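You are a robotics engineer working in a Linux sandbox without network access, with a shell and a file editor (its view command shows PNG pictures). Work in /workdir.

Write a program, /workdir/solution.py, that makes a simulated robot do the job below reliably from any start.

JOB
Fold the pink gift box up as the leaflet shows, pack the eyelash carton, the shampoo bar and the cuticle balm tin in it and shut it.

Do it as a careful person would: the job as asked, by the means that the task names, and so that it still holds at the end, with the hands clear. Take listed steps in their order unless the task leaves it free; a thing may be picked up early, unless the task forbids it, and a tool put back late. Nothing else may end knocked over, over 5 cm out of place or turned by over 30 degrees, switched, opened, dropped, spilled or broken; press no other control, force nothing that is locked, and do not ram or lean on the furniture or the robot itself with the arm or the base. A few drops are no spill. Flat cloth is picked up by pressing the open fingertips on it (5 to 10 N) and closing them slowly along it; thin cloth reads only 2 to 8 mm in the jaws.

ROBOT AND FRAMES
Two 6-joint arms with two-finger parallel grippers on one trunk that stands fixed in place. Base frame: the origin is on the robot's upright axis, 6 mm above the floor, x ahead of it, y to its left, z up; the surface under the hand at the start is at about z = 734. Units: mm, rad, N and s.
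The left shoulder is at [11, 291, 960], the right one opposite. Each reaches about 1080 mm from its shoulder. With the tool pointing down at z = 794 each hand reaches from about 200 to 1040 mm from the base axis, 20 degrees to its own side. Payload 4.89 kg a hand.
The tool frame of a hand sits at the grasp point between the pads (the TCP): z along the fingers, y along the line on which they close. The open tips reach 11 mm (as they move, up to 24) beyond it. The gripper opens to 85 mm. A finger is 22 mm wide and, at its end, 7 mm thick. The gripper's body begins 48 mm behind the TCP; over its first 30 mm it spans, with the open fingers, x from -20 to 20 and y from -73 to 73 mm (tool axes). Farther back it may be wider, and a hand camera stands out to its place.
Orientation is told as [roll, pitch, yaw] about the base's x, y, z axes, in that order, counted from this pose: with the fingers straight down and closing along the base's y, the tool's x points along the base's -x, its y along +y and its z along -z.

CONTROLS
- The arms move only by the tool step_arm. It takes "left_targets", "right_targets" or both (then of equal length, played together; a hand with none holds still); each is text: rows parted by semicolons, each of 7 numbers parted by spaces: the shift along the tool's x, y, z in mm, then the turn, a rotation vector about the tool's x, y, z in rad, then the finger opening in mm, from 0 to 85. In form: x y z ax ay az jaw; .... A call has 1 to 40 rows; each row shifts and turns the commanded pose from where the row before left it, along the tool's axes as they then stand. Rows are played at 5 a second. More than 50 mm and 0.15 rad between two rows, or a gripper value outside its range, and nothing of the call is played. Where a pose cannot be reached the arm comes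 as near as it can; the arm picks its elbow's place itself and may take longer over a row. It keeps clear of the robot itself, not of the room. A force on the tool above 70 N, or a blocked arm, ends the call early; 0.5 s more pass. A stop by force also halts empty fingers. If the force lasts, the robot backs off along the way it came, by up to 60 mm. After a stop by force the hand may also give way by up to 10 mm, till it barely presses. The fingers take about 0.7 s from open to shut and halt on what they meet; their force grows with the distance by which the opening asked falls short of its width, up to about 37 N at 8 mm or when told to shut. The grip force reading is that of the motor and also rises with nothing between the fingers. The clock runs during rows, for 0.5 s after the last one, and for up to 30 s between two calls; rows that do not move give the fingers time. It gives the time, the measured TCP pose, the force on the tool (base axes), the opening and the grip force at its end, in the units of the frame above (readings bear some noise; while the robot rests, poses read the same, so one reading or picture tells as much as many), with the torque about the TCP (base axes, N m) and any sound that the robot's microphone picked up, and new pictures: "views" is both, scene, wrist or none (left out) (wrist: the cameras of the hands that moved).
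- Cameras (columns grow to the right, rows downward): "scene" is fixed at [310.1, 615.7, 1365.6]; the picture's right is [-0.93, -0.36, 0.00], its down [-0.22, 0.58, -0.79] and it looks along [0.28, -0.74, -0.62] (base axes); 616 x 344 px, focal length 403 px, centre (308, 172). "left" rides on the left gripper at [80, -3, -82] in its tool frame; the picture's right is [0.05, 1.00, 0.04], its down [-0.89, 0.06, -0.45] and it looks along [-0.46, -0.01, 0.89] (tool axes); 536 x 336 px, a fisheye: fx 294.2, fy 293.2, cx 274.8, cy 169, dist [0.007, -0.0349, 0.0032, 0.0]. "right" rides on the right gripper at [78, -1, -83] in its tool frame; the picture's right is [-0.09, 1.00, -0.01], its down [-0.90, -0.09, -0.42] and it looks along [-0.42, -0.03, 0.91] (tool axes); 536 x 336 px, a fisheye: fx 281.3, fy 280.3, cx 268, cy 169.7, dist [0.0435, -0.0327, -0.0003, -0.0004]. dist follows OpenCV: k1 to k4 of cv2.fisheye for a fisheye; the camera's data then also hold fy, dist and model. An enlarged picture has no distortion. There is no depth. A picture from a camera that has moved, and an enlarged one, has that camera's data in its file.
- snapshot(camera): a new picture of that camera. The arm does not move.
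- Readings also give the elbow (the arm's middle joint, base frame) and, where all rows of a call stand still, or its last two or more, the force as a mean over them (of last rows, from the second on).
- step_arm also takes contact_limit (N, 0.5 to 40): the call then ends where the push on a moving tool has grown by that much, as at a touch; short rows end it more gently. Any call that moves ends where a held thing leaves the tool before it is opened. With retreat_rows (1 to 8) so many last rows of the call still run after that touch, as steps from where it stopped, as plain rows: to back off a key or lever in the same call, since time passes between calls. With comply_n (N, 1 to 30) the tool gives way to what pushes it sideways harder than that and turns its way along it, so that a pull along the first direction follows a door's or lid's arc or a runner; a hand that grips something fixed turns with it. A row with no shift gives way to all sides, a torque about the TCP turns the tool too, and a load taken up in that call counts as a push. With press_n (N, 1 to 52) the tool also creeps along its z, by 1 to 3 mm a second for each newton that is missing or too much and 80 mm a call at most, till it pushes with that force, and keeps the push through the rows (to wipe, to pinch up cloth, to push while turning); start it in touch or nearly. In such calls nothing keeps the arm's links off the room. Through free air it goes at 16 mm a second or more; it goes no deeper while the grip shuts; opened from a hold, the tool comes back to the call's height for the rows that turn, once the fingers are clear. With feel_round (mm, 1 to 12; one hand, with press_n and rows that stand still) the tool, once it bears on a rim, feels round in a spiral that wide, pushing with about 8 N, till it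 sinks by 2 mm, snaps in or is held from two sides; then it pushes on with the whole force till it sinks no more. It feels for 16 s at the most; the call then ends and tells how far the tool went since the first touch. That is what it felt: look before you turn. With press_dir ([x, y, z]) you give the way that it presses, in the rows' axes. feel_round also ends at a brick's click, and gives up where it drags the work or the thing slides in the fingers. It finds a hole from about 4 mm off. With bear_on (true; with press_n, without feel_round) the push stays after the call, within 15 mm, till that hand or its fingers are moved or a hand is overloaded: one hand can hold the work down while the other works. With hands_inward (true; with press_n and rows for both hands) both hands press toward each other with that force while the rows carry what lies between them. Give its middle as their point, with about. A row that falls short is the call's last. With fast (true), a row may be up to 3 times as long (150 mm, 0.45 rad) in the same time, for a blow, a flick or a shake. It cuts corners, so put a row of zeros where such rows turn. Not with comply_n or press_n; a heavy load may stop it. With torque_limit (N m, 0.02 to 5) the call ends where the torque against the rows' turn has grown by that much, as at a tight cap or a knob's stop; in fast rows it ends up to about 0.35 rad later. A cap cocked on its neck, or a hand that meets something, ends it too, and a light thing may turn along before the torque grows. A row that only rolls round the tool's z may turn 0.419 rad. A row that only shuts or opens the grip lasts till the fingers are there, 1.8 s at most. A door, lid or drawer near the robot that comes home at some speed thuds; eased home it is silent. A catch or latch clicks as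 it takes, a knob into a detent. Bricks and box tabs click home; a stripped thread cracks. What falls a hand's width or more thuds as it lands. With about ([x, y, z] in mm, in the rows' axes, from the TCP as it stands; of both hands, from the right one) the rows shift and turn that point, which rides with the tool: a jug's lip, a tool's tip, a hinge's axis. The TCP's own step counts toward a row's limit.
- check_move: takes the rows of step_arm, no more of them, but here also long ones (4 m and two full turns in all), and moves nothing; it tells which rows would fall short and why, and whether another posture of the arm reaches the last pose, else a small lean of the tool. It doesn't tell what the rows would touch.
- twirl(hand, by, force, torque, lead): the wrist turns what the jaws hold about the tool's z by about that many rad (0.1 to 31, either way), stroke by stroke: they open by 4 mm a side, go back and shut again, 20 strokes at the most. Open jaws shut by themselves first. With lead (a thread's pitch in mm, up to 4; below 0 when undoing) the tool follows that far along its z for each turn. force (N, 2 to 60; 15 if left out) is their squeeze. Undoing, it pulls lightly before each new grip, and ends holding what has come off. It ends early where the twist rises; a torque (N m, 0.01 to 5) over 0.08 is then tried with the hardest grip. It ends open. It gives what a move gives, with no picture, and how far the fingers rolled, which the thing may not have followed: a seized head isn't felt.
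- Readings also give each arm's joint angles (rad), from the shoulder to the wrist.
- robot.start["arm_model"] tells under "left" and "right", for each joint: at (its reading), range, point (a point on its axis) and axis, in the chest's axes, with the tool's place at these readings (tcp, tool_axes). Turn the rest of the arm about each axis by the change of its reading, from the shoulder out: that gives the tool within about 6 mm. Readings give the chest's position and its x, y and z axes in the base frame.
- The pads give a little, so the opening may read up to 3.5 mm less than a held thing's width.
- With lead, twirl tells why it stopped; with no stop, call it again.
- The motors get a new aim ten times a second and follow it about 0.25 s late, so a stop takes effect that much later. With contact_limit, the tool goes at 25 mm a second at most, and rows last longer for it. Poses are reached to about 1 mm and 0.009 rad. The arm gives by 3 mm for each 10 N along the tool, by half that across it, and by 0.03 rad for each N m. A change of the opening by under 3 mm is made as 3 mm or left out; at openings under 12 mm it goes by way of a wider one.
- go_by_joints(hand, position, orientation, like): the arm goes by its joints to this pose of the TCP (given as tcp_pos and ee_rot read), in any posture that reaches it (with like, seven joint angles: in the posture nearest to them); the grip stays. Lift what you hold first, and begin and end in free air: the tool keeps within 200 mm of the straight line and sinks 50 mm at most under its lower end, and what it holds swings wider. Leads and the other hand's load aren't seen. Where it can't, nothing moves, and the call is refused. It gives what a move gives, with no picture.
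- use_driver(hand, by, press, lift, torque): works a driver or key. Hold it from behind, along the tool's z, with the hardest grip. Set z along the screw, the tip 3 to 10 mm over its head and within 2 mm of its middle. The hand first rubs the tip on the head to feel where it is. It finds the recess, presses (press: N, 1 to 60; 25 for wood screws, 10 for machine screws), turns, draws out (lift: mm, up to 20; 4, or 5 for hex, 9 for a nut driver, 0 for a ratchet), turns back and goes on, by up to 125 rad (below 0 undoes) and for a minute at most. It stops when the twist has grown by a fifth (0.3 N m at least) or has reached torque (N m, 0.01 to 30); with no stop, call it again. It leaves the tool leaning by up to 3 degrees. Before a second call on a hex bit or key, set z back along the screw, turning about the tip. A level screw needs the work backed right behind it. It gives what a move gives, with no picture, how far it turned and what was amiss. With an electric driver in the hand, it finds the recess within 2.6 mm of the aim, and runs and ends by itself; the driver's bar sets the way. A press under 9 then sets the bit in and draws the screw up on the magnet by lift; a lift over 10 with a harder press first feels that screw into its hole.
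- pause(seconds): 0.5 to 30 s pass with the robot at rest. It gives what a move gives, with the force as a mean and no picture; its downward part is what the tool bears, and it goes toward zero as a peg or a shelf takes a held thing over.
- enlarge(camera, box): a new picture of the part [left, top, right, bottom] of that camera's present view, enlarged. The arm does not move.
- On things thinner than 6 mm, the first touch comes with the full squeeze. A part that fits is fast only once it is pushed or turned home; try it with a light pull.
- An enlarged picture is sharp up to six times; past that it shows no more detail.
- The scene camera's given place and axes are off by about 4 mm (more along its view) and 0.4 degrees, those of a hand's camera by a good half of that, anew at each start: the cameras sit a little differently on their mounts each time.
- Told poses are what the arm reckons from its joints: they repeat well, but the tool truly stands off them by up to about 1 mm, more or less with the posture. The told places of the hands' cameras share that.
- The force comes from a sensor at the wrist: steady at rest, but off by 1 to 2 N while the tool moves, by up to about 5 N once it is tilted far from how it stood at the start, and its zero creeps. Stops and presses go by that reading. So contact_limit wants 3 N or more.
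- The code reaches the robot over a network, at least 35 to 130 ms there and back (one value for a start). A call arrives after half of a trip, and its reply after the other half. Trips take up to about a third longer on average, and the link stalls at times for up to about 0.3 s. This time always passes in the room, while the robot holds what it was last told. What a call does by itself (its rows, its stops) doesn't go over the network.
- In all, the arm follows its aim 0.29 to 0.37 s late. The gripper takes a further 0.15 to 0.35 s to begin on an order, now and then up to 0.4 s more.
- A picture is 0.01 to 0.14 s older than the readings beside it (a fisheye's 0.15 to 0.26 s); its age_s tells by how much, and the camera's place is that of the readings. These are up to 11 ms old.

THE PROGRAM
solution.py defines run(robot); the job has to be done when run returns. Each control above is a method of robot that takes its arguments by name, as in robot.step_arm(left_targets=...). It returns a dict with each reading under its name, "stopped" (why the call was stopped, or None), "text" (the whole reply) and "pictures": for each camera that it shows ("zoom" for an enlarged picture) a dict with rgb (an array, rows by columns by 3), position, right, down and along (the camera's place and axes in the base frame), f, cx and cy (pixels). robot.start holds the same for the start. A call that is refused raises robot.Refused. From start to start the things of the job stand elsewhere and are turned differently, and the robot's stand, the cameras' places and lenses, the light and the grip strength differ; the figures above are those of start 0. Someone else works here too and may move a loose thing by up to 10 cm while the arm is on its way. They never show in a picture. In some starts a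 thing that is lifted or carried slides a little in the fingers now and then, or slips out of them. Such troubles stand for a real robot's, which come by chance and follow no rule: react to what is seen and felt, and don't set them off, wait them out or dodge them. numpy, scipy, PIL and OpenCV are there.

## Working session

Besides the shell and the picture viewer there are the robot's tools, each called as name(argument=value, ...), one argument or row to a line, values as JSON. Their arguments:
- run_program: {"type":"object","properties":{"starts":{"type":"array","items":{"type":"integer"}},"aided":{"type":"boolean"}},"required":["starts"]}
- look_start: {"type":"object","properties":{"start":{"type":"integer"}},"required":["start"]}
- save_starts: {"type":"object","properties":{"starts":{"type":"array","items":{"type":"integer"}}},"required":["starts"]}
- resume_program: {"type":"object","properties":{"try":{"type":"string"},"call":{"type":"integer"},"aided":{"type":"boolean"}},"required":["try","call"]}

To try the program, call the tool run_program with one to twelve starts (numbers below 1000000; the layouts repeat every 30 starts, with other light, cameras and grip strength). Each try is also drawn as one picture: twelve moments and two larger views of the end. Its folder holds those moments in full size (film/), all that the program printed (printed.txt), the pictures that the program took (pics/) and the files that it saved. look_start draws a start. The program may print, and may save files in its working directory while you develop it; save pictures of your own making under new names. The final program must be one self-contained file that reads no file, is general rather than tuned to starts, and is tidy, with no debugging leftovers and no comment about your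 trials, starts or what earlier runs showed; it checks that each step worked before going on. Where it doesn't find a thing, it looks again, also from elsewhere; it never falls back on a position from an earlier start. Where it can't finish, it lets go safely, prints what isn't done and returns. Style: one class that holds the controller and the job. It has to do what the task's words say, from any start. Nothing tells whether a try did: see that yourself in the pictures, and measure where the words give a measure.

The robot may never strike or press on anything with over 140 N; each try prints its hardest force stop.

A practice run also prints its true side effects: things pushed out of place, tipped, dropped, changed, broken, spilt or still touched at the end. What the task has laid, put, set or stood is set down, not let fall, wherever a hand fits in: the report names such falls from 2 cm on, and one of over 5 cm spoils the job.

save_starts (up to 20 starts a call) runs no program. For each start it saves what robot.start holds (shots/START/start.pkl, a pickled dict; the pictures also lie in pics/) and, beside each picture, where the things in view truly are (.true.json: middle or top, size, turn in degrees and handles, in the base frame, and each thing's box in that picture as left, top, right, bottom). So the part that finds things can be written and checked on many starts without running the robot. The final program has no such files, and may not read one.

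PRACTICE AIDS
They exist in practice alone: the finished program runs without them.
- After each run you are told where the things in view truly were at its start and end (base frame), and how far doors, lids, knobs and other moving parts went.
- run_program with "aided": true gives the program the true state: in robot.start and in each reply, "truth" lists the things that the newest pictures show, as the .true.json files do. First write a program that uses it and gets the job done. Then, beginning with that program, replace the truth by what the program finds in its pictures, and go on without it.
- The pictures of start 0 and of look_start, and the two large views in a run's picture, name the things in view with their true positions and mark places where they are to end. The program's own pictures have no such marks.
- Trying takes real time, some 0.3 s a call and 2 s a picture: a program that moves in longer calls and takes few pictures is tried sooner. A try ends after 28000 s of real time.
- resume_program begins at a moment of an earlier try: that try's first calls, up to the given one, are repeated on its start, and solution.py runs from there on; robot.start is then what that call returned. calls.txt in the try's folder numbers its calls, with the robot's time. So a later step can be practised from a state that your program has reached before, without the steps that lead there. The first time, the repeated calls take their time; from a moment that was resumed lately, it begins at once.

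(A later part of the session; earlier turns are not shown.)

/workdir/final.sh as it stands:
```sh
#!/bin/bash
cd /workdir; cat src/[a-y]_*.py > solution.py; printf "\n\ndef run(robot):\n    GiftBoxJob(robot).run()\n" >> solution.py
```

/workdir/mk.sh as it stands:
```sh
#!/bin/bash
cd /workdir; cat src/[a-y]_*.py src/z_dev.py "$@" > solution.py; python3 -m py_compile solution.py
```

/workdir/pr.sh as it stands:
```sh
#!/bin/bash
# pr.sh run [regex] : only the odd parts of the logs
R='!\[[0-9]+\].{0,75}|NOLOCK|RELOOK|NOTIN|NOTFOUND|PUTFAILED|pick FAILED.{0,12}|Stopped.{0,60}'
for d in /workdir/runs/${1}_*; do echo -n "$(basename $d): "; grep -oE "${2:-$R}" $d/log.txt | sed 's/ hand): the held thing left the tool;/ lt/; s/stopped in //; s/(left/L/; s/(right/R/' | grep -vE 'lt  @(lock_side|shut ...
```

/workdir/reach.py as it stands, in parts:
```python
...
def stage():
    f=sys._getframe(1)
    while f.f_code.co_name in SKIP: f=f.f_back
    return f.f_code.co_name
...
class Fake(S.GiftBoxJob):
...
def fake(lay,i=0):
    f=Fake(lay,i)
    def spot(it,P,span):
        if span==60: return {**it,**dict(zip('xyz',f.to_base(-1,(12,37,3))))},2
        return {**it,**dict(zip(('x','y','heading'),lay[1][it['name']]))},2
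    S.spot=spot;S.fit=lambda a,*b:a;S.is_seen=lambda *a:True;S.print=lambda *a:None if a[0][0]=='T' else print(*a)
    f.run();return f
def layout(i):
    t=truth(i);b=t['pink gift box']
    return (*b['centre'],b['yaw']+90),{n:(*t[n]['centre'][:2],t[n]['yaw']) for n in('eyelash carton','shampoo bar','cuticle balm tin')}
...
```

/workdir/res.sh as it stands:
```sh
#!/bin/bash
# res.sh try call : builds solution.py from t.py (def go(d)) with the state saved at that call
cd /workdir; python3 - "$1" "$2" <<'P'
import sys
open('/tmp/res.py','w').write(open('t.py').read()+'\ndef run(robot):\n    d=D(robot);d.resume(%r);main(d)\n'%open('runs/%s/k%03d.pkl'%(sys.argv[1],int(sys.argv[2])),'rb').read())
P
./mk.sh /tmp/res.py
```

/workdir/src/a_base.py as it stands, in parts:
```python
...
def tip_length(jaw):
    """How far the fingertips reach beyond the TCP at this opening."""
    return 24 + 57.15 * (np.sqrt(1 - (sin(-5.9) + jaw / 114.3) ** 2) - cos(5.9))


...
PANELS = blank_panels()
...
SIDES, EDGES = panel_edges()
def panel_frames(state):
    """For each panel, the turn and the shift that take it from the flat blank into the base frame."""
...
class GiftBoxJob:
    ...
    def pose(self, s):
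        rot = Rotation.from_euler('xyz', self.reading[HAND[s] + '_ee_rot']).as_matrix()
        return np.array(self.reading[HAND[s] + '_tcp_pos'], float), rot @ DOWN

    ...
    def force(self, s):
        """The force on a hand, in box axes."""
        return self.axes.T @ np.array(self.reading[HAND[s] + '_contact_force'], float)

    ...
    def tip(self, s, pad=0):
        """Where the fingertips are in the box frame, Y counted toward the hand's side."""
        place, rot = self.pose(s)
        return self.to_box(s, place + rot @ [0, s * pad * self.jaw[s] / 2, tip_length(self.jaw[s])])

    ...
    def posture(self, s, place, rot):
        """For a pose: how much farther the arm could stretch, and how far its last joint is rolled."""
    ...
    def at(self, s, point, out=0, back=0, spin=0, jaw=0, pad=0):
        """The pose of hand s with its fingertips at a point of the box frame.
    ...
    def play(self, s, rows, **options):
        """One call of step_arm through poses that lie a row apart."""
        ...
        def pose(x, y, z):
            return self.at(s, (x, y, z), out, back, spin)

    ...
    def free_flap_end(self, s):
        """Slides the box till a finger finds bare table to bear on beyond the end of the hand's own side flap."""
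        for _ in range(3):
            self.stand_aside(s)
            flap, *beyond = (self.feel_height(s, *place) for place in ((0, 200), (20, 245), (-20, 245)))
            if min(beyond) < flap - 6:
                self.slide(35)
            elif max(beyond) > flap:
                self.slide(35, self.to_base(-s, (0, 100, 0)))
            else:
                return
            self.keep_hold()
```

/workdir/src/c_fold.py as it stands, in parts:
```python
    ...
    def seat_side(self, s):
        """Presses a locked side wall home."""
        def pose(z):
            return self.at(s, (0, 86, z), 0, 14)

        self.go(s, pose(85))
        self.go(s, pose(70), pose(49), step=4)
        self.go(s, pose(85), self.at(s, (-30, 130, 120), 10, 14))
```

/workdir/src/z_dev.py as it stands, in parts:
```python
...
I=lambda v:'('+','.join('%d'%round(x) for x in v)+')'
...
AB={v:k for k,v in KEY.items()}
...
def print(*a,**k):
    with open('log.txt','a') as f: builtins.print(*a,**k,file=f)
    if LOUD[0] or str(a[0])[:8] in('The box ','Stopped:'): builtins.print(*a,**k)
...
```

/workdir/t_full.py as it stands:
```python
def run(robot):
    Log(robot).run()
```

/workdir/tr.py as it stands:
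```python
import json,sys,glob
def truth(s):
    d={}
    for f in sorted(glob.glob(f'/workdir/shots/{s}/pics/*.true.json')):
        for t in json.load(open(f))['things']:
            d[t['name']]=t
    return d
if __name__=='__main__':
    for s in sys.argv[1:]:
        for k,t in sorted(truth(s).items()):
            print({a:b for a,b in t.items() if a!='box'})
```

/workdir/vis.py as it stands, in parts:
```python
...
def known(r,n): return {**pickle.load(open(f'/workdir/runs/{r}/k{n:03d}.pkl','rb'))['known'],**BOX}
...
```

run_program(
  starts=[69001,20,21,6,10,12],
  aided=true,
)

```text
start 69001: the program ran to its end; ended at 1037 s after 556 calls; force stops 0; side effects: none; picture: runs/072_start69001/film.png
truly, at the start (base frame, mm): pink gift box middle [703.0, 63.0, 734.0], turned -84.0 degrees; eyelash carton middle [660.0, -215.0, 746.0], turned 178.0 degrees; pink gift box inside top [707.0, 64.0, 735.0], turned -84.0 degrees; shampoo bar middle [635.0, -294.0, 748.0], turned -49.0 degrees; cuticle balm tin middle [638.0, -400.0, 747.0], turned 166.0 degrees; gift goods board middle [650.0, -296.0, 735.0], turned 0.0 degrees; pink gift box front wall middle [620.0, 55.0, 734.0], turned to 0.0 degrees (shut 90.0, open 0.0); pink gift box left front ear middle [610.0, 168.0, 734.0], turned to -0.0 degrees (shut 90.0, open 0.0); pink gift box right front ear middle [632.0, -58.0, 734.0], turned to -0.0 degrees (shut 90.0, open 0.0); pink gift box left outer wall middle [691.0, 186.0, 734.0], turned to -0.0 degrees (shut 90.0, open 0.0); pink gift box left wall top middle [688.0, 218.0, 734.0], turned to 0.0 degrees (shut 90.0, open 0.0); pink gift box left inner wall middle [685.0, 250.0, 734.0], turned to 0.0 degrees (shut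 90.0, open 0.0); pink gift box right outer wall middle [715.0, -59.0, 734.0], turned to -0.0 degrees (shut 90.0, open 0.0); pink gift box back wall middle [786.0, 71.0, 734.0], turned to -0.0 degrees (shut 90.0, open 0.0); pink gift box left back ear middle [774.0, 184.0, 734.0], turned to 0.0 degrees (shut 90.0, open 0.0); pink gift box right wall top middle [718.0, -92.0, 734.0], turned to 0.0 degrees (shut 90.0, open 0.0)
truly, at the end (base frame, mm): pink gift box middle [716.0, 104.0, 734.0], turned -91.0 degrees; eyelash carton middle [717.0, 104.0, 743.0], turned -91.0 degrees; pink gift box inside top [720.0, 104.0, 735.0], turned -91.0 degrees; shampoo bar middle [717.0, 80.0, 761.0], turned -1.0 degrees; cuticle balm tin middle [722.0, 137.0, 760.0], turned -142.0 degrees; pink gift box right wall top middle [715.0, 14.0, 793.0], turned to 93.7 degrees (shut 90.0, open 0.0); pink gift box left wall top middle [717.0, 194.0, 793.0], turned to 93.3 degrees (shut 90.0, open 0.0); pink gift box right front ear middle [684.0, 14.0, 762.0], turned to 89.5 degrees (shut 90.0, open 0.0); pink gift box left front ear middle [686.0, 195.0, 762.0], turned to 89.5 degrees (shut 90.0, open 0.0); pink gift box right outer wall middle [715.0, 11.0, 764.0], turned to 89.6 degrees (shut 90.0, open 0.0); pink gift box left outer wall middle [717.0, 198.0, 764.0], turned to 89.5 degrees (shut 90.0, open 0.0); pink gift box right inner wall middle [715.0, 18.0, 764.0], turned to 85.6 degrees (shut 90.0, open 0.0); pink gift box right lid wing middle [716.0, 23.0, 769.0], turned to 92.7 degrees (shut 90.0, open 0.0); pink gift box left lid wing middle [718.0, 186.0, 769.0], turned to 90.9 degrees (shut 90.0, open 0.0); pink gift box left inner wall middle [717.0, 191.0, 764.0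], turned to 86.0 degrees (shut 90.0, open 0.0); pink gift box right back ear middle [745.0, 14.0, 762.0], turned to 89.5 degrees (shut 90.0, open 0.0)
truly, parts that move: pink gift box front wall turns from 90 (shut) to 0 (open) degrees: 0 at the start, 0 to 149.2 on the way, 89.2 at the end; pink gift box left front ear turns from 90 (shut) to 0 (open) degrees: -0 at the start, -37.4 to 153.1 on the way, 89.5 at the end; pink gift box right front ear turns from 90 (shut) to 0 (open) degrees: -0 at the start, -37.4 to 154.1 on the way, 89.5 at the end; pink gift box left outer wall turns from 90 (shut) to 0 (open) degrees: -0 at the start, -0 to 90.5 on the way, 89.5 at the end; pink gift box left wall top turns from 90 (shut) to 0 (open) degrees: 0 at the start, -0.1 to 98.7 on the way, 93.3 at the end; pink gift box left inner wall turns from 90 (shut) to 0 (open) degrees: 0 at the start, 0 to 108.1 on the way, 86 at the end; pink gift box right outer wall turns from 90 (shut) to 0 (open) degrees: -0 at the start, -0 to 90.5 on the way, 89.6 at the end; pink gift box back wall turns from 90 (shut) to 0 (open) degrees: -0 at the start, -0 to 146.1 on the way, 91.1 at the end
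The box is folded, packed and shut.

start 20: the program ran to its end; ended at 1068 s after 568 calls; force stops 1, the hardest at 82 N; side effects: none; picture: runs/072_start20/film.png
truly, at the start (base frame, mm): pink gift box middle [496.0, 231.0, 750.0], turned -133.0 degrees; eyelash carton middle [592.0, -210.0, 763.0], turned -55.0 degrees; pink gift box inside top [499.0, 229.0, 752.0], turned -133.0 degrees; shampoo bar middle [661.0, -170.0, 764.0], turned -150.0 degrees; cuticle balm tin middle [731.0, -139.0, 763.0], turned 103.0 degrees; pink gift box left inner wall middle [624.0, 369.0, 750.0], turned to 0.0 degrees (shut 90.0, open 0.0); pink gift box left wall top middle [602.0, 345.0, 750.0], turned to 0.0 degrees (shut 90.0, open 0.0); pink gift box left outer wall middle [580.0, 321.0, 750.0], turned to -0.0 degrees (shut 90.0, open 0.0); pink gift box left back ear middle [633.0, 258.0, 750.0], turned to 0.0 degrees (shut 90.0, open 0.0); pink gift box left front ear middle [513.0, 370.0, 750.0], turned to -0.0 degrees (shut 90.0, open 0.0); pink gift box left lid wing middle [688.0, 194.0, 750.0], turned to 0.0 degrees (shut 90.0, open 0.0); gift goods board middle [671.0, -184.0, 752.0], turned 122.0 degrees; pink gift box back wall middle [557.0, 174.0, 750.0], turned to -0.0 degrees (shut 90.0, open 0.0); pink gift box front wall middle [435.0, 288.0, 750.0], turned to 0.0 degrees (shut 90.0, open 0.0); pink gift box lid middle [617.0, 118.0, 750.0], turned to -0.0 degrees (shut 90.0, open 0.0); gift box leaflet middle [928.0, 205.0, 881.0], turned -77.0 degrees
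truly, at the end (base frame, mm): pink gift box middle [540.0, 213.0, 750.0], turned -131.0 degrees; eyelash carton middle [540.0, 214.0, 760.0], turned 49.0 degrees; pink gift box inside top [543.0, 210.0, 752.0], turned -131.0 degrees; shampoo bar middle [526.0, 193.0, 777.0], turned 138.0 degrees; cuticle balm tin middle [565.0, 232.0, 776.0], turned 93.0 degrees; pink gift box left wall top middle [600.0, 281.0, 809.0], turned to 92.3 degrees (shut 90.0, open 0.0); pink gift box right wall top middle [480.0, 145.0, 809.0], turned to 92.6 degrees (shut 90.0, open 0.0); pink gift box left front ear middle [577.0, 301.0, 779.0], turned to 89.5 degrees (shut 90.0, open 0.0); pink gift box right front ear middle [457.0, 166.0, 779.0], turned to 89.5 degrees (shut 90.0, open 0.0); pink gift box left outer wall middle [602.0, 283.0, 780.0], turned to 89.5 degrees (shut 90.0, open 0.0); pink gift box right outer wall middle [478.0, 143.0, 780.0], turned to 89.5 degrees (shut 90.0, open 0.0); pink gift box left inner wall middle [597.0, 278.0, 780.0], turned to 87.0 degrees (shut 90.0, open 0.0); pink gift box left lid wing middle [594.0, 273.0, 785.0], turned to 92.0 degrees (shut 90.0, open 0.0); pink gift box right lid wing middle [486.0, 151.0, 785.0], turned to 90.8 degrees (shut 90.0, open 0.0); pink gift box right inner wall middle [483.0, 148.0, 780.0], turned to 86.7 degrees (shut 90.0, open 0.0); pink gift box left back ear middle [622.0, 261.0, 778.0], turned to 89.5 degrees (shut 90.0, open 0.0)
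truly, parts that move: pink gift box left inner wall turns from 90 (shut) to 0 (open) degrees: 0 at the start, 0 to 109 on the way, 87 at the end; pink gift box left wall top turns from 90 (shut) to 0 (open) degrees: 0 at the start, -0.1 to 92.7 on the way, 92.3 at the end; pink gift box left outer wall turns from 90 (shut) to 0 (open) degrees: -0 at the start, -0 to 90.5 on the way, 89.5 at the end; pink gift box left back ear turns from 90 (shut) to 0 (open) degrees: 0 at the start, -27.7 to 152.7 on the way, 89.5 at the end; pink gift box left front ear turns from 90 (shut) to 0 (open) degrees: -0 at the start, -48.2 to 150.7 on the way, 89.5 at the end; pink gift box left lid wing turns from 90 (shut) to 0 (open) degrees: 0 at the start, -0.9 to 156.3 on the way, 92 at the end; pink gift box back wall turns from 90 (shut) to 0 (open) degrees: -0 at the start, -0 to 146.4 on the way, 91.1 at the end; pink gift box front wall turns from 90 (shut) to 0 (open) degrees: 0 at the start, 0 to 151.9 on the way, 89.3 at the end
The box is folded, packed and shut.

start 21: the program ran to its end; ended at 1074 s after 582 calls; force stops 0; side effects: none; picture: runs/072_start21/film.png
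truly, at the start (base frame, mm): pink gift box middle [588.0, 122.0, 735.0], turned -39.0 degrees; eyelash carton middle [871.0, -246.0, 747.0], turned 70.0 degrees; pink gift box inside top [591.0, 125.0, 737.0], turned -39.0 degrees; shampoo bar middle [790.0, -224.0, 749.0], turned 102.0 degrees; cuticle balm tin middle [691.0, -174.0, 749.0], turned -2.0 degrees; pink gift box lid middle [693.0, 250.0, 735.0], turned to -0.0 degrees (shut 90.0, open 0.0); pink gift box tuck flap middle [742.0, 310.0, 735.0], turned to -0.0 degrees (shut 90.0, open 0.0); pink gift box back wall middle [641.0, 186.0, 735.0], turned to -0.0 degrees (shut 90.0, open 0.0); pink gift box right lid wing middle [773.0, 185.0, 735.0], turned to 0.0 degrees (shut 90.0, open 0.0); pink gift box left lid wing middle [613.0, 316.0, 735.0], turned to 0.0 degrees (shut 90.0, open 0.0); pink gift box right back ear middle [728.0, 113.0, 735.0], turned to 0.0 degrees (shut 90.0, open 0.0); pink gift box left back ear middle [552.0, 257.0, 735.0], turned to 0.0 degrees (shut 90.0, open 0.0); pink gift box right outer wall middle [683.0, 44.0, 735.0], turned to -0.0 degrees (shut 90.0, open 0.0); pink gift box left outer wall middle [493.0, 200.0, 735.0], turned to -0.0 degrees (shut 90.0, open 0.0); pink gift box right wall top middle [709.0, 23.0, 735.0], turned to 0.0 degrees (shut 90.0, open 0.0); pink gift box left wall top middle [468.0, 220.0, 735.0], turned to -0.0 degrees (shut 90.0, open 0.0)
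truly, at the end (base frame, mm): pink gift box middle [666.0, 115.0, 735.0], turned -41.0 degrees; eyelash carton middle [665.0, 119.0, 744.0], turned 138.0 degrees; pink gift box inside top [668.0, 118.0, 737.0], turned -41.0 degrees; shampoo bar middle [684.0, 101.0, 761.0], turned 48.0 degrees; cuticle balm tin middle [646.0, 142.0, 760.0], turned 77.0 degrees; pink gift box left wall top middle [598.0, 175.0, 794.0], turned to 94.0 degrees (shut 90.0, open 0.0); pink gift box right wall top middle [733.0, 56.0, 794.0], turned to 94.1 degrees (shut 90.0, open 0.0); pink gift box left front ear middle [578.0, 152.0, 764.0], turned to 89.5 degrees (shut 90.0, open 0.0); pink gift box right front ear middle [713.0, 33.0, 764.0], turned to 89.5 degrees (shut 90.0, open 0.0); pink gift box left outer wall middle [595.0, 177.0, 765.0], turned to 89.6 degrees (shut 90.0, open 0.0); pink gift box right outer wall middle [736.0, 54.0, 765.0], turned to 89.5 degrees (shut 90.0, open 0.0); pink gift box left inner wall middle [601.0, 173.0, 765.0], turned to 85.3 degrees (shut 90.0, open 0.0); pink gift box left lid wing middle [605.0, 170.0, 770.0], turned to 91.6 degrees (shut 90.0, open 0.0); pink gift box right inner wall middle [730.0, 58.0, 765.0], turned to 85.2 degrees (shut 90.0, open 0.0); pink gift box right lid wing middle [727.0, 63.0, 770.0], turned to 92.7 degrees (shut 90.0, open 0.0); pink gift box left back ear middle [618.0, 197.0, 763.0], turned to 89.5 degrees (shut 90.0, open 0.0)
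truly, parts that move: pink gift box lid turns from 90 (shut) to 0 (open) degrees: -0 at the start, -48.2 to 91.3 on the way, 91.3 at the end; pink gift box tuck flap turns from 90 (shut) to 0 (open) degrees: -0 at the start, -0.2 to 106.5 on the way, 88.2 at the end; pink gift box back wall turns from 90 (shut) to 0 (open) degrees: -0 at the start, -0 to 146.9 on the way, 91.1 at the end; pink gift box right lid wing turns from 90 (shut) to 0 (open) degrees: 0 at the start, 0 to 157.3 on the way, 92.7 at the end; pink gift box left lid wing turns from 90 (shut) to 0 (open) degrees: 0 at the start, -1 to 155.5 on the way, 91.6 at the end; pink gift box right back ear turns from 90 (shut) to 0 (open) degrees: 0 at the start, -27.9 to 149.6 on the way, 89.5 at the end; pink gift box left back ear turns from 90 (shut) to 0 (open) degrees: 0 at the start, -27.9 to 149.1 on the way, 89.5 at the end; pink gift box right outer wall turns from 90 (shut) to 0 (open) degrees: -0 at the start, -0 to 90.5 on the way, 89.5 at the end
The box is folded, packed and shut.

start 6: the program ran to its end; ended at 1027 s after 545 calls; force stops 0; side effects: none; picture: runs/072_start6/film.png
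truly, at the start (base frame, mm): pink gift box middle [668.0, 103.0, 743.0], turned -109.0 degrees; eyelash carton middle [748.0, -250.0, 755.0], turned -14.0 degrees; pink gift box inside top [672.0, 101.0, 745.0], turned -109.0 degrees; shampoo bar middle [656.0, -253.0, 757.0], turned 79.0 degrees; cuticle balm tin middle [578.0, -185.0, 756.0], turned 178.0 degrees; pink gift box front wall middle [589.0, 130.0, 743.0], turned to 0.0 degrees (shut 90.0, open 0.0); pink gift box right front ear middle [554.0, 22.0, 743.0], turned to -0.0 degrees (shut 90.0, open 0.0); pink gift box left front ear middle [627.0, 237.0, 743.0], turned to -0.0 degrees (shut 90.0, open 0.0); gift goods board middle [665.0, -228.0, 745.0], turned -104.0 degrees; pink gift box right outer wall middle [628.0, -14.0, 743.0], turned to -0.0 degrees (shut 90.0, open 0.0); pink gift box left outer wall middle [708.0, 219.0, 743.0], turned to -0.0 degrees (shut 90.0, open 0.0); pink gift box right wall top middle [618.0, -45.0, 743.0], turned to 0.0 degrees (shut 90.0, open 0.0); pink gift box left wall top middle [719.0, 250.0, 743.0], turned to 0.0 degrees (shut 90.0, open 0.0); pink gift box back wall middle [747.0, 76.0, 743.0], turned to -0.0 degrees (shut 90.0, open 0.0); pink gift box right inner wall middle [607.0, -75.0, 743.0], turned to 0.0 degrees (shut 90.0, open 0.0); pink gift box left inner wall middle [729.0, 281.0, 743.0], turned to 0.0 degrees (shut 90.0, open 0.0)
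truly, at the end (base frame, mm): pink gift box middle [682.0, 97.0, 743.0], turned -108.0 degrees; eyelash carton middle [681.0, 100.0, 753.0], turned 73.0 degrees; pink gift box inside top [686.0, 96.0, 745.0], turned -108.0 degrees; shampoo bar middle [676.0, 75.0, 770.0], turned -18.0 degrees; cuticle balm tin middle [698.0, 129.0, 769.0], turned -169.0 degrees; pink gift box right wall top middle [655.0, 11.0, 802.0], turned to 93.6 degrees (shut 90.0, open 0.0); pink gift box left wall top middle [709.0, 183.0, 802.0], turned to 92.8 degrees (shut 90.0, open 0.0); pink gift box right front ear middle [625.0, 21.0, 772.0], turned to 89.5 degrees (shut 90.0, open 0.0); pink gift box left front ear middle [680.0, 193.0, 772.0], turned to 89.5 degrees (shut 90.0, open 0.0); pink gift box right outer wall middle [654.0, 8.0, 773.0], turned to 89.5 degrees (shut 90.0, open 0.0); pink gift box left outer wall middle [710.0, 187.0, 773.0], turned to 89.5 degrees (shut 90.0, open 0.0); pink gift box right inner wall middle [656.0, 15.0, 773.0], turned to 85.7 degrees (shut 90.0, open 0.0); pink gift box right lid wing middle [658.0, 20.0, 778.0], turned to 92.5 degrees (shut 90.0, open 0.0); pink gift box left inner wall middle [708.0, 180.0, 773.0], turned to 86.5 degrees (shut 90.0, open 0.0); pink gift box left lid wing middle [707.0, 175.0, 778.0], turned to 91.6 degrees (shut 90.0, open 0.0); pink gift box right back ear middle [683.0, 3.0, 771.0], turned to 89.5 degrees (shut 90.0, open 0.0)
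truly, parts that move: pink gift box front wall turns from 90 (shut) to 0 (open) degrees: 0 at the start, 0 to 151.5 on the way, 89.4 at the end; pink gift box right front ear turns from 90 (shut) to 0 (open) degrees: -0 at the start, -46.7 to 153.1 on the way, 89.5 at the end; pink gift box left front ear turns from 90 (shut) to 0 (open) degrees: -0 at the start, -46.7 to 153.8 on the way, 89.5 at the end; pink gift box right outer wall turns from 90 (shut) to 0 (open) degrees: -0 at the start, -0 to 90.5 on the way, 89.5 at the end; pink gift box left outer wall turns from 90 (shut) to 0 (open) degrees: -0 at the start, -0 to 90.5 on the way, 89.5 at the end; pink gift box right wall top turns from 90 (shut) to 0 (open) degrees: 0 at the start, -0.4 to 98.6 on the way, 93.6 at the end; pink gift box left wall top turns from 90 (shut) to 0 (open) degrees: 0 at the start, -0.3 to 95.5 on the way, 92.8 at the end; pink gift box back wall turns from 90 (shut) to 0 (open) degrees: -0 at the start, -0 to 146 on the way, 91 at the end
The box is folded, packed and shut.

start 10: the program ran to its end; ended at 1052 s after 562 calls; force stops 0; side effects: none; picture: runs/072_start10/film.png
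truly, at the start (base frame, mm): pink gift box middle [668.0, 1.0, 742.0], turned -84.0 degrees; eyelash carton middle [547.0, -307.0, 754.0], turned -86.0 degrees; pink gift box inside top [672.0, 2.0, 743.0], turned -84.0 degrees; shampoo bar middle [642.0, -318.0, 756.0], turned -88.0 degrees; cuticle balm tin middle [708.0, -327.0, 756.0], turned 59.0 degrees; gift goods board middle [640.0, -314.0, 744.0], turned 95.0 degrees; pink gift box left wall top middle [653.0, 156.0, 742.0], turned to 0.0 degrees (shut 90.0, open 0.0); pink gift box left inner wall middle [650.0, 189.0, 742.0], turned to 0.0 degrees (shut 90.0, open 0.0); pink gift box left outer wall middle [656.0, 124.0, 742.0], turned to -0.0 degrees (shut 90.0, open 0.0); pink gift box left front ear middle [575.0, 106.0, 742.0], turned to -0.0 degrees (shut 90.0, open 0.0); pink gift box left back ear middle [739.0, 122.0, 742.0], turned to 0.0 degrees (shut 90.0, open 0.0); pink gift box left lid wing middle [823.0, 120.0, 742.0], turned to 0.0 degrees (shut 90.0, open 0.0); pink gift box front wall middle [585.0, -7.0, 742.0], turned to 0.0 degrees (shut 90.0, open 0.0); pink gift box right inner wall middle [686.0, -186.0, 742.0], turned to 0.0 degrees (shut 90.0, open 0.0); pink gift box back wall middle [751.0, 9.0, 742.0], turned to -0.0 degrees (shut 90.0, open 0.0); pink gift box right wall top middle [683.0, -154.0, 742.0], turned to 0.0 degrees (shut 90.0, open 0.0)
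truly, at the end (base frame, mm): pink gift box middle [678.0, 43.0, 742.0], turned -87.0 degrees; eyelash carton middle [678.0, 42.0, 751.0], turned -87.0 degrees; pink gift box inside top [682.0, 43.0, 743.0], turned -87.0 degrees; shampoo bar middle [681.0, 19.0, 767.0], turned -178.0 degrees; cuticle balm tin middle [682.0, 75.0, 767.0], turned 109.0 degrees; pink gift box right wall top middle [683.0, -47.0, 801.0], turned to 92.8 degrees (shut 90.0, open 0.0); pink gift box left wall top middle [673.0, 133.0, 801.0], turned to 93.3 degrees (shut 90.0, open 0.0); pink gift box right front ear middle [652.0, -48.0, 770.0], turned to 89.5 degrees (shut 90.0, open 0.0); pink gift box left front ear middle [643.0, 132.0, 770.0], turned to 89.5 degrees (shut 90.0, open 0.0); pink gift box right outer wall middle [683.0, -50.0, 772.0], turned to 89.5 degrees (shut 90.0, open 0.0); pink gift box left outer wall middle [673.0, 137.0, 772.0], turned to 89.5 degrees (shut 90.0, open 0.0); pink gift box right inner wall middle [683.0, -43.0, 772.0], turned to 86.5 degrees (shut 90.0, open 0.0); pink gift box left inner wall middle [673.0, 130.0, 772.0], turned to 86.0 degrees (shut 90.0, open 0.0); pink gift box right lid wing middle [683.0, -38.0, 777.0], turned to 92.5 degrees (shut 90.0, open 0.0); pink gift box left lid wing middle [675.0, 124.0, 777.0], turned to 92.3 degrees (shut 90.0, open 0.0); pink gift box right back ear middle [713.0, -45.0, 770.0], turned to 89.5 degrees (shut 90.0, open 0.0)
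truly, parts that move: pink gift box left wall top turns from 90 (shut) to 0 (open) degrees: 0 at the start, -0.2 to 98.5 on the way, 93.3 at the end; pink gift box left inner wall turns from 90 (shut) to 0 (open) degrees: 0 at the start, 0 to 108.2 on the way, 86 at the end; pink gift box left outer wall turns from 90 (shut) to 0 (open) degrees: -0 at the start, -0 to 90.4 on the way, 89.5 at the end; pink gift box left front ear turns from 90 (shut) to 0 (open) degrees: -0 at the start, -38.1 to 152.8 on the way, 89.5 at the end; pink gift box left back ear turns from 90 (shut) to 0 (open) degrees: 0 at the start, -26.5 to 148.8 on the way, 89.5 at the end; pink gift box left lid wing turns from 90 (shut) to 0 (open) degrees: 0 at the start, -1.1 to 156.3 on the way, 92.3 at the end; pink gift box front wall turns from 90 (shut) to 0 (open) degrees: 0 at the start, 0 to 149.3 on the way, 89.4 at the end; pink gift box right inner wall turns from 90 (shut) to 0 (open) degrees: 0 at the start, 0 to 108.2 on the way, 86.5 at the end
The box is folded, packed and shut.

start 12: the program ran to its end; ended at 990 s after 518 calls; force stops 0; side effects: none; picture: runs/072_start12/film.png
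truly, at the start (base frame, mm): pink gift box middle [670.0, -140.0, 749.0], turned -150.0 degrees; eyelash carton middle [510.0, -405.0, 762.0], turned 48.0 degrees; pink gift box inside top [672.0, -144.0, 751.0], turned -150.0 degrees; shampoo bar middle [603.0, -445.0, 764.0], turned -171.0 degrees; cuticle balm tin middle [625.0, -511.0, 762.0], turned 41.0 degrees; pink gift box front wall middle [628.0, -69.0, 749.0], turned to 0.0 degrees (shut 90.0, open 0.0); pink gift box right front ear middle [530.0, -127.0, 749.0], turned to -0.0 degrees (shut 90.0, open 0.0); pink gift box left front ear middle [727.0, -12.0, 749.0], turned to -0.0 degrees (shut 90.0, open 0.0); pink gift box right outer wall middle [563.0, -202.0, 749.0], turned to -0.0 degrees (shut 90.0, open 0.0); pink gift box right wall top middle [535.0, -219.0, 749.0], turned to 0.0 degrees (shut 90.0, open 0.0); gift goods board middle [582.0, -458.0, 751.0], turned 39.0 degrees; pink gift box right inner wall middle [507.0, -235.0, 749.0], turned to 0.0 degrees (shut 90.0, open 0.0); pink gift box left outer wall middle [776.0, -79.0, 749.0], turned to -0.0 degrees (shut 90.0, open 0.0); pink gift box back wall middle [712.0, -213.0, 749.0], turned to -0.0 degrees (shut 90.0, open 0.0); pink gift box left wall top middle [804.0, -62.0, 749.0], turned to 0.0 degrees (shut 90.0, open 0.0); pink gift box right back ear middle [613.0, -269.0, 749.0], turned to 0.0 degrees (shut 90.0, open 0.0)
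truly, at the end (base frame, mm): pink gift box middle [669.0, -149.0, 749.0], turned -144.0 degrees; eyelash carton middle [668.0, -149.0, 759.0], turned 36.0 degrees; pink gift box inside top [672.0, -152.0, 751.0], turned -144.0 degrees; shampoo bar middle [651.0, -164.0, 777.0], turned 126.0 degrees; cuticle balm tin middle [700.0, -133.0, 775.0], turned 52.0 degrees; pink gift box right wall top middle [597.0, -202.0, 808.0], turned to 92.7 degrees (shut 90.0, open 0.0); pink gift box left wall top middle [742.0, -96.0, 808.0], turned to 91.7 degrees (shut 90.0, open 0.0); pink gift box right front ear middle [579.0, -177.0, 778.0], turned to 89.5 degrees (shut 90.0, open 0.0); pink gift box left front ear middle [724.0, -71.0, 778.0], turned to 89.5 degrees (shut 90.0, open 0.0); pink gift box right outer wall middle [594.0, -204.0, 779.0], turned to 89.5 degrees (shut 90.0, open 0.0); pink gift box left outer wall middle [745.0, -94.0, 779.0], turned to 89.5 degrees (shut 90.0, open 0.0); pink gift box right lid wing middle [604.0, -198.0, 784.0], turned to 90.7 degrees (shut 90.0, open 0.0); pink gift box right inner wall middle [600.0, -200.0, 779.0], turned to 86.6 degrees (shut 90.0, open 0.0); pink gift box left inner wall middle [739.0, -98.0, 779.0], turned to 87.6 degrees (shut 90.0, open 0.0); pink gift box left lid wing middle [735.0, -102.0, 784.0], turned to 93.9 degrees (shut 90.0, open 0.0); pink gift box right back ear middle [614.0, -226.0, 777.0], turned to 89.5 degrees (shut 90.0, open 0.0)
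truly, parts that move: pink gift box front wall turns from 90 (shut) to 0 (open) degrees: 0 at the start, 0 to 147.1 on the way, 89.3 at the end; pink gift box right front ear turns from 90 (shut) to 0 (open) degrees: -0 at the start, -28 to 152.3 on the way, 89.5 at the end; pink gift box left front ear turns from 90 (shut) to 0 (open) degrees: -0 at the start, -28 to 153.8 on the way, 89.5 at the end; pink gift box right outer wall turns from 90 (shut) to 0 (open) degrees: -0 at the start, -0 to 90.5 on the way, 89.5 at the end; pink gift box right wall top turns from 90 (shut) to 0 (open) degrees: 0 at the start, -0.2 to 96.3 on the way, 92.7 at the end; pink gift box right inner wall turns from 90 (shut) to 0 (open) degrees: 0 at the start, 0 to 110.6 on the way, 86.6 at the end; pink gift box left outer wall turns from 90 (shut) to 0 (open) degrees: -0 at the start, -0 to 90.5 on the way, 89.5 at the end; pink gift box back wall turns from 90 (shut) to 0 (open) degrees: -0 at the start, -0 to 145.8 on the way, 91.1 at the end
The box is folded, packed and shut.
```

```bash
cd /workdir; for d in runs/072_*; do echo -n "$d: "; grep -oE 'SLIDE [0-9]+|moved \S+ \S+|tabl[-0-9.]+|heig[-0-9.]+' $d/log.txt | tr '\n' ' '; echo; done; ./pr.sh 072; grep -n -B3 -A3 -i 'force' runs/072_start20/log.txt | cut -c1-260
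```

```text
runs/072_start10: tabl1.2 tabl0.5 heig2.9 heig6.4 heig6.6 SLIDE 35 moved (-1,35,0) 0.1 heig2.9 heig0.1 heig0.1 tabl0.6 heig3.6 heig0.5 heig0.8 tabl1.0 
runs/072_start12: tabl1.3 tabl1.2 heig3.6 heig1.4 heig0.5 tabl1.1 heig4.0 heig1.1 heig0.8 tabl1.5 
runs/072_start20: tabl2.1 tabl2.0 heig4.4 heig1.5 heig1.4 tabl1.9 heig4.2 heig1.2 heig-8.5 SLIDE 35 moved (36,-12,0) -0.1 heig4.6 heig1.2 heig1.4 tabl1.7 
runs/072_start21: tabl1.7 SLIDE 33 moved (35,-7,0) 0.5 tabl1.8 heig4.2 heig0.9 heig1.0 tabl1.0 heig4.2 heig1.6 heig-8.1 SLIDE 35 moved (36,-4,0) -0.1 heig4.3 heig1.2 heig1.3 tabl2.1 
runs/072_start6: tabl3.6 tabl2.7 heig4.9 heig2.1 heig1.9 tabl2.4 heig6.1 heig6.0 heig2.7 tabl3.6 
runs/072_start69001: tabl1.9 tabl1.8 heig4.3 heig1.6 heig7.2 SLIDE 35 moved (1,33,0) 0.1 heig4.5 heig1.5 heig1.7 tabl1.7 heig4.2 heig1.3 heig1.4 tabl1.9 
072_start10: 
072_start12: 
072_start20: ![277] row 16 R hand): the force on the tool passed its limit at  
072_start21: 
072_start6: 
072_start69001: 
12-  ![267] heard: click, click @lock_side+24
13-[276] row=91/90 rwt=90/81 riw=90/99
14-
15:  ![277] stopped in row 16 (right hand): the force on the tool passed its limit at 82 N ( @seat_side+5
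16-[292] fw/84 riw/87 rlw/14 rwt/93 [304] low=49/89 lwt=56/52 liw=28/31
17-
18-  ![312] heard: click, click @lock_side+24
```

```bash
cd /workdir && sed -n 270,282p runs/072_start20/calls.txt | tr '\n' ';'; ls runs/072_start20/k2*.pkl; sed -n 8,16p runs/072_start20/log.txt | cut -c1-300; cat > t.py <<'E'
D=Log
def main(self):
    self.holding=1,self.hold_floor,()
    s=-1
    (a,A),(b,B,j)=self.aim[s],self.at(s,(0,86,85),0,14)
    tw=Rotation.from_matrix(A.T@B).as_rotvec()
    n=int(np.ceil(max(np.linalg.norm(b-a)/35,np.linalg.norm(tw)/0.14)))
    print('rows',n,'left tip',I(self.tip(1)),'left q',self.reading['left_joint angles'])
    print(0,I(self.tip(s)),self.reading['right_joint angles'],self.posture(s,a,A))
    for k in range(1,n+1):
        p,R=a+(b-a)*k/n,A@Rotation.from_rotvec(tw*k/n).as_matrix()
        r=self.play(s,[(p,R,0)])
        print(k,I(self.tip(s)),np.array(self.reading['right_joint angles']).round(2).tolist(),I(self.posture(s,p,R)),'F',I(self.force(s)),I(self.force(1)))
        if r['stopped']: break
    self.robot.snapshot(camera='scene');self.robot.snapshot(camera='right')
E
./res.sh 072_start20 276
```

```text
270 541.8 s step_arm;271 544.5 s step_arm;272 545.5 s pause;273 545.6 s enlarge;274 547.7 s step_arm;275 548.8 s pause;276 548.8 s enlarge;277 553.2 s step_arm;278 554.0 s step_arm;279 559.3 s step_arm;280 560.7 s step_arm;281 562.6 s step_arm;282 565.3 s step_arm;runs/072_start20/k207.pkl
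runs/072_start20/k243.pkl
runs/072_start20/k255.pkl
runs/072_start20/k276.pkl
runs/072_start20/k292.pkl
[177]  heig4.2 heig1.2 heig-8.5 SLIDE 35 [196] bw/78 moved (36,-12,0) -0.1
[207]  heig4.6 heig1.2 heig1.4 tabl1.7 [243] row=43/90 riw=17/15 bw/86 fw/89
[255] row=49/90 rwt=57/56 riw=27/23

  ![267] heard: click, click @lock_side+24
[276] row=91/90 rwt=90/81 riw=90/99

  ![277] stopped in row 16 (right hand): the force on the tool passed its limit at 82 N ( @seat_side+5
[292] fw/84 riw/87 rlw/14 rwt/93 [304] low=49/89 lwt=56/52 liw=28/31
```

resume_program(
  try="072_start20",
  call=276,
  aided=true,
)

```text
start 20: the program ran to its end; ended at 563 s after 18 calls; force stops 1, the hardest at 77 N; side effects: gift box is still touched; picture: runs/073_start20/film.png
truly, at the start (base frame, mm): pink gift box middle [496.0, 231.0, 750.0], turned -133.0 degrees; eyelash carton middle [592.0, -210.0, 763.0], turned -55.0 degrees; pink gift box inside top [499.0, 229.0, 752.0], turned -133.0 degrees; shampoo bar middle [661.0, -170.0, 764.0], turned -150.0 degrees; cuticle balm tin middle [731.0, -139.0, 763.0], turned 103.0 degrees; pink gift box left inner wall middle [624.0, 369.0, 750.0], turned to 0.0 degrees (shut 90.0, open 0.0); pink gift box left wall top middle [602.0, 345.0, 750.0], turned to 0.0 degrees (shut 90.0, open 0.0); pink gift box left outer wall middle [580.0, 321.0, 750.0], turned to -0.0 degrees (shut 90.0, open 0.0); pink gift box left back ear middle [633.0, 258.0, 750.0], turned to 0.0 degrees (shut 90.0, open 0.0); pink gift box left front ear middle [513.0, 370.0, 750.0], turned to -0.0 degrees (shut 90.0, open 0.0); pink gift box left lid wing middle [688.0, 194.0, 750.0], turned to 0.0 degrees (shut 90.0, open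 0.0); gift goods board middle [671.0, -184.0, 752.0], turned 122.0 degrees; pink gift box back wall middle [557.0, 174.0, 750.0], turned to -0.0 degrees (shut 90.0, open 0.0); pink gift box front wall middle [435.0, 288.0, 750.0], turned to 0.0 degrees (shut 90.0, open 0.0); pink gift box lid middle [617.0, 118.0, 750.0], turned to -0.0 degrees (shut 90.0, open 0.0); gift box leaflet middle [928.0, 205.0, 881.0], turned -77.0 degrees
truly, at the end (base frame, mm): pink gift box middle [543.0, 223.0, 750.0], turned -134.0 degrees; eyelash carton middle [592.0, -210.0, 763.0], turned -55.0 degrees; pink gift box inside top [545.0, 220.0, 752.0], turned -134.0 degrees; shampoo bar middle [661.0, -170.0, 764.0], turned -150.0 degrees; cuticle balm tin middle [731.0, -139.0, 763.0], turned 103.0 degrees; pink gift box front wall middle [503.0, 261.0, 779.0], turned to 89.0 degrees (shut 90.0, open 0.0); pink gift box back wall middle [584.0, 182.0, 780.0], turned to 82.2 degrees (shut 90.0, open 0.0); pink gift box left front ear middle [584.0, 309.0, 779.0], turned to 88.2 degrees (shut 90.0, open 0.0); pink gift box right lid wing middle [510.0, 111.0, 861.0], turned to 15.0 degrees (shut 90.0, open 0.0); pink gift box left back ear middle [630.0, 263.0, 781.0], turned to 89.6 degrees (shut 90.0, open 0.0); pink gift box left outer wall middle [623.0, 305.0, 770.0], turned to 41.7 degrees (shut 90.0, open 0.0); pink gift box right wall top middle [480.0, 158.0, 810.0], turned to 80.2 degrees (shut 90.0, open 0.0); pink gift box lid middle [585.0, 181.0, 861.0], turned to 10.3 degrees (shut 90.0, open 0.0); pink gift box left wall top middle [640.0, 323.0, 792.0], turned to 1.2 degrees (shut 90.0, open 0.0); pink gift box right inner wall middle [482.0, 161.0, 781.0],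 turned to 99.0 degrees (shut 90.0, open 0.0); pink gift box tuck flap middle [583.0, 183.0, 939.0], turned to -0.1 degrees (shut 90.0, open 0.0)
truly, parts that move: pink gift box left inner wall turns from 90 (shut) to 0 (open) degrees: 0 at the start, 0 to 39.3 on the way, 16.3 at the end; pink gift box left wall top turns from 90 (shut) to 0 (open) degrees: 0 at the start, -0.1 to 11.2 on the way, 1.2 at the end; pink gift box left outer wall turns from 90 (shut) to 0 (open) degrees: -0 at the start, -0 to 90.4 on the way, 41.7 at the end; pink gift box left back ear turns from 90 (shut) to 0 (open) degrees: 0 at the start, -27.7 to 152.7 on the way, 89.6 at the end; pink gift box left front ear turns from 90 (shut) to 0 (open) degrees: -0 at the start, -48.2 to 150.7 on the way, 88.2 at the end; pink gift box left lid wing turns from 90 (shut) to 0 (open) degrees: 0 at the start, 0 to 0 on the way, 0 at the end; pink gift box back wall turns from 90 (shut) to 0 (open) degrees: -0 at the start, -0 to 146.4 on the way, 82.2 at the end; pink gift box front wall turns from 90 (shut) to 0 (open) degrees: 0 at the start, 0 to 151.9 on the way, 89 at the end
rows 16 left tip (1,19,8) left q [-0.112, 0.494, 0.0, 2.026, 2.286, 1.159, -1.681]
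0 (93,141,281) [0.457, 0.204, 0.0, 1.772, 2.278, 1.183, -0.881] (np.float64(299.38564300994756), np.float64(-50.84073086350416))
1 (84,131,257) [0.49, 0.22, 0.0, 1.79, 2.35, 1.23, -0.72] (307,-41) F (1,-2,0) (-2,-2,32)
2 (79,128,245) [0.52, 0.23, 0.0, 1.82, 2.43, 1.29, -0.55] (313,-32) F (1,-1,0) (-2,-3,32)
3 (74,124,234) [0.55, 0.26, 0.0, 1.82, 2.48, 1.35, -0.39] (316,-22) F (1,-1,-1) (-1,-3,32)
4 (69,120,222) [0.59, 0.28, 0.0, 1.82, 2.51, 1.42, -0.22] (316,-13) F (1,-1,0) (-1,-3,32)
5 (63,117,210) [0.62, 0.31, 0.0, 1.82, 2.54, 1.48, -0.06] (314,-4) F (1,0,0) (-1,-2,32)
6 (58,114,199) [0.66, 0.34, 0.0, 1.8, 2.54, 1.54, 0.09] (310,5) F (1,0,0) (-2,-2,33)
7 (53,110,187) [0.69, 0.37, 0.0, 1.78, 2.53, 1.6, 0.24] (303,14) F (1,0,-1) (-2,-3,32)
8 (47,107,176) [0.72, 0.4, 0.0, 1.76, 2.52, 1.65, 0.4] (295,23) F (1,1,0) (-1,-3,32)
9 (42,105,164) [0.74, 0.44, 0.0, 1.72, 2.49, 1.7, 0.56] (285,32) F (1,0,0) (-1,-3,32)
10 (35,102,153) [0.77, 0.47, 0.0, 1.68, 2.44, 1.74, 0.72] (273,41) F (1,1,0) (-1,-3,33)
11 (29,99,149) [0.79, 0.5, 0.0, 1.64, 2.4, 1.78, 0.87] (260,50) F (-2,-5,16) (-1,-2,31)
12 (20,98,145) [0.82, 0.52, 0.0, 1.59, 2.32, 1.82, 1.04] (246,59) F (-9,-11,30) (0,-1,30)
13 (12,96,141) [0.84, 0.56, 0.0, 1.53, 2.24, 1.83, 1.2] (232,68) F (-14,-17,46) (-1,0,28)
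14 (6,92,138) [0.86, 0.59, 0.0, 1.47, 2.16, 1.86, 1.36] (217,76) F (-11,-18,63) (-3,0,29)

  ![16] stopped in row 1 (right hand): the force on the tool passed its limit at 77 N ( @main+10
15 (5,91,138) [0.86, 0.6, 0.0, 1.45, 2.13, 1.86, 1.4] (202,85) F (0,2,0) (-3,-8,14)
```

```bash
cd /workdir; ./mk.sh t_full.py; cat > e24.py <<'E'
"""offline: clearance between hand and card on the transits to and from look poses"""
from reach import *
import reach
from matplotlib.path import Path
PTS=[]
for i,(k,(_,_,_,o)) in enumerate(S.PANELS.items()):
    o=np.array(o,float);g=np.stack(np.meshgrid(np.arange(o[:,0].min(),o[:,0].max(),8),np.arange(o[:,1].min(),o[:,1].max(),8)),-1).reshape(-1,2)
    g=g[Path(o).contains_points(g)];e=S.EDGES[S.EDGES[:,0]==i][:,1:3]
    PTS+= [(i,*p) for p in np.vstack([g,e,o])]
PTS=np.array(PTS);OWN=PTS[:,0].astype(int);KEYS=list(S.PANELS)
def card(k):
    R,t=S.panel_frames(k);return np.einsum('nij,nj->ni',R[OWN][:,:,:2],PTS[:,1:])+t[OWN]
def dist(P,p,R,jaw):
    q=(P-p)@R;q[:,1]=abs(q[:,1]);L=S.tip_length(jaw)
    boxes={'f':([-11,jaw/2,-25],[11,jaw/2+9,L]),'f2':([-15,jaw/2,-50],[15,jaw/2+25,-20]),'kn':([-20,0,-80],[20,62+jaw/8,-48]),'b':([-42,0,-260],[42,42,-78]),'cam':([40,0,-125],[100,22,-80])}
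    best=(999,)
    for n,(a,b) in boxes.items():
        d=np.linalg.norm(np.maximum(np.maximum(a-q,q-b),0),axis=1);best=min(best,(round(d.min()),n,S.AB.get(KEYS[OWN[d.argmin()]],'?')))
    return best
oldgo=Fake.go
def go(s,h,*poses,**k):
    f=sys._getframe(1).f_code.co_name;st=stage();look=f=='look_at'
    if not hasattr(s,'was'): s.was={};s.clear={}
    w=s.was.get(h,(False,''))
    if poses and (look or w[0]) and s.known['z']:
        (a,A),(b,B,j)=s.aim[h],poses[0];tw=Rotation.from_matrix(A.T@B).as_rotvec();P=card(s.known)
        n=max(np.linalg.norm(b-a)/35,np.linalg.norm(tw)/.14,1)
        for u in np.linspace(0.08,0.92,12):
            jaw=s.jaw[h]+np.clip(j-s.jaw[h],-u*n*20,u*n*20)
            key=w[1]+'>'+st;s.clear[key]=min(s.clear.get(key,(999,)),dist(P,a+(b-a)*u,A@Rotation.from_rotvec(tw*u).as_matrix(),jaw))
    if poses: s.was[h]=(look,st)
    return oldgo(s,h,*poses,**k)
Fake.go=go
if __name__=='__main__':
    rng=np.random.default_rng(2);worst={}
    for n in range(90):
        l=layout(n%30)
        if n>=30:
            c=np.array(l[0][:2])+rng.uniform(-30,30,2);yaw=np.clip(l[0][3]+rng.uniform(-25,25),-62,58);l=((*c,740,yaw),l[1])
        f=fake(l)
        for k,v in f.clear.items(): worst.setdefault(k,[]).append((*v,n if n<30 else 's%d'%(n%30)))
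    for k,v in worst.items():
        v.sort(key=lambda q:q[0])
        if v[0][0]<30: print(k,' '.join('%d:%s/%s@%s'%q for q in v[:3]),'| real',' '.join('%d:%s/%s@%s'%q for q in [q for q in v if isinstance(q[3],int)][:4]),'| med',v[len(v)//2][0])
E
time python3 e24.py
```

```text
Traceback (most recent call last):
  File "/workdir/e24.py", line 4, in <module>
    from matplotlib.path import Path
ModuleNotFoundError: No module named 'matplotlib'

real	0m0.679s
user	0m0.592s
sys	0m0.128s
```

```bash
cd /workdir && sed -i '/matplotlib/d; s/g=g\[Path(o).contains_points(g)\]/g=g[(np.c_[g,np.ones(len(g))]@S.SIDES[i].T).max(1)<=0]/' e24.py; time python3 e24.py
```

```text
look_at_box>fold_ear 16:f/rlw@s26 17:f/rlw@s2 22:f/rlw@20 | real 22:f/rlw@20 30:f/rlw@2 30:f/rlw@13 35:f/rlw@26 | med 54
look_at_box>seat_side 4:f/rlw@s26 5:f/rlw@s2 9:f/rlw@20 | real 9:f/rlw@20 16:f/rlw@2 16:f/rlw@13 21:f/rlw@26 | med 35
real	2m52.729s
user	2m52.453s
sys	0m0.259s
```

```bash
cd /workdir && python3 - <<'E'
p='src/c_fold.py';s=open(p).read()
s=s.replace('''        self.go(s, pose(85))
        self.go(s, pose(70), pose(49), step=4)''','''        self.go(s, self.at(s, (-30, 165, 140), 10, 14), pose(85))
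        self.go(s, pose(70), pose(49), step=4)''')
open(p,'w').write(s)
p='src/a_base.py';s=open(p).read()
s=s.replace('elif max(beyond) > flap:','elif max(beyond) > flap - 1:')
open(p,'w').write(s)
p='e24.py';s=open(p).read()
s=s.replace("P=card(s.known)","P=np.vstack([card({**s.known,S.BACK:s.known[S.BACK]+d*(s.known[S.BACK]>50),'lid':s.known['lid']+d*(s.known[S.BACK]>50)}) for d in (-6,4,12)])").replace("OWN[d.argmin()]","OWN[d.argmin()%len(OWN)]")
s=s.replace("""    for n in range(90):
        l=layout(n%30)""","""    L=[]
    for n in range(90):
        l=layout(n%30)""").replace("""        f=fake(l)
        for k,v in f.clear.items():""","""        L.append(l)
    import multiprocessing as mp
    for n,cl in enumerate(mp.Pool().map(one,L)):
        for k,v in cl.items():""").replace("if __name__","def one(l): return fake(l).clear\nif __name__")
open(p,'w').write(s)
E
./mk.sh t_full.py; nproc; time OMP_NUM_THREADS=1 python3 e24.py
```

```text
2
lift_front_wall>look_at_box 8:kn/tf@12 12:kn/tf@s25 14:kn/tf@s12 | real 8:kn/tf@12 17:kn/tf@25 20:kn/tf@0 20:kn/tf@1 | med 20
look_at_box>fold_ear 13:f/rlw@s26 14:f/rlw@s2 17:f/rlw@20 | real 17:f/rlw@20 23:f/rlw@2 23:f/rlw@13 26:f/rlw@26 | med 28
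fold_ear>look_at_box 22:kn/rlw@0 22:kn/llw@1 22:kn/llw@2 | real 22:kn/rlw@0 22:kn/llw@1 22:kn/llw@2 22:kn/llw@3 | med 22
raise_side>look_at_box 25:f/rlw@s14 26:f/llw@0 26:f/llw@1 | real 26:f/llw@0 26:f/llw@1 26:f/llw@2 26:f/llw@3 | med 26
crease_side>look_at_box 27:f/rlw@0 27:f/llw@1 27:f/llw@2 | real 27:f/rlw@0 27:f/llw@1 27:f/llw@2 27:f/llw@3 | med 27
look_at_box>lock_side 26:f/rlw@20 26:f/rlw@s2 26:f/rlw@s26 | real 26:f/rlw@20 27:f/rlw@2 27:f/rlw@13 28:f/rlw@5 | med 29
lock_side>look_at_box 24:f2/tf@s26 24:f2/tf@s2 25:f2/tf@20 | real 25:f2/tf@20 26:f2/tf@2 26:f2/tf@13 27:f2/tf@0 | med 27
find_item>pick 27:cam/tf@s2 33:cam/tf@s2 55:kn/l@3 | real 55:kn/l@3 68:cam/l@2 86:kn/l@24 87:kn/l@8 | med 157
put>seen_in_box 2:f/tf@s2 4:f/tf@2 5:f/tf@13 | real 4:f/tf@2 5:f/tf@13 6:f/tf@20 8:f/tf@27 | med 19
seen_in_box>seen_in_box 19:f/tf@s19 20:f/tf@2 20:f/tf@s13 | real 20:f/tf@2 21:f/tf@13 21:f/tf@19 21:f/tf@27 | med 24
seen_in_box>look_at_box 26:f/tf@2 26:f/tf@13 26:f/tf@s13 | real 26:f/tf@2 26:f/tf@13 27:f/tf@27 28:f/tf@11 | med 30
look_at_box>shut_lid 28:f/tf@1 28:f/tf@2 28:f/tf@3 | real 28:f/tf@1 28:f/tf@2 28:f/tf@3 28:f/tf@4 | med 28
shut_lid>look_at_box 6:kn/tf@12 6:kn/tf@s21 7:kn/tf@21 | real 6:kn/tf@12 7:kn/tf@21 9:kn/tf@0 9:kn/tf@15 | med 10
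real	2m32.855s
user	4m43.855s
sys	0m1.119s
```

```bash
cd /workdir && ./final.sh && python3 -m py_compile solution.py && cp solution.py bak/final_074.py && cp -r src bak/src_074 && awk 'length>120' solution.py; wc -l solution.py; python3 -c "
print([n%30 for n in (81020,84001,87002,90013,93026,96010,99025,102014,105022,108023,111024,114029)])"
```

```text
1215 solution.py
[20, 1, 2, 13, 26, 10, 25, 14, 22, 23, 24, 29]
```

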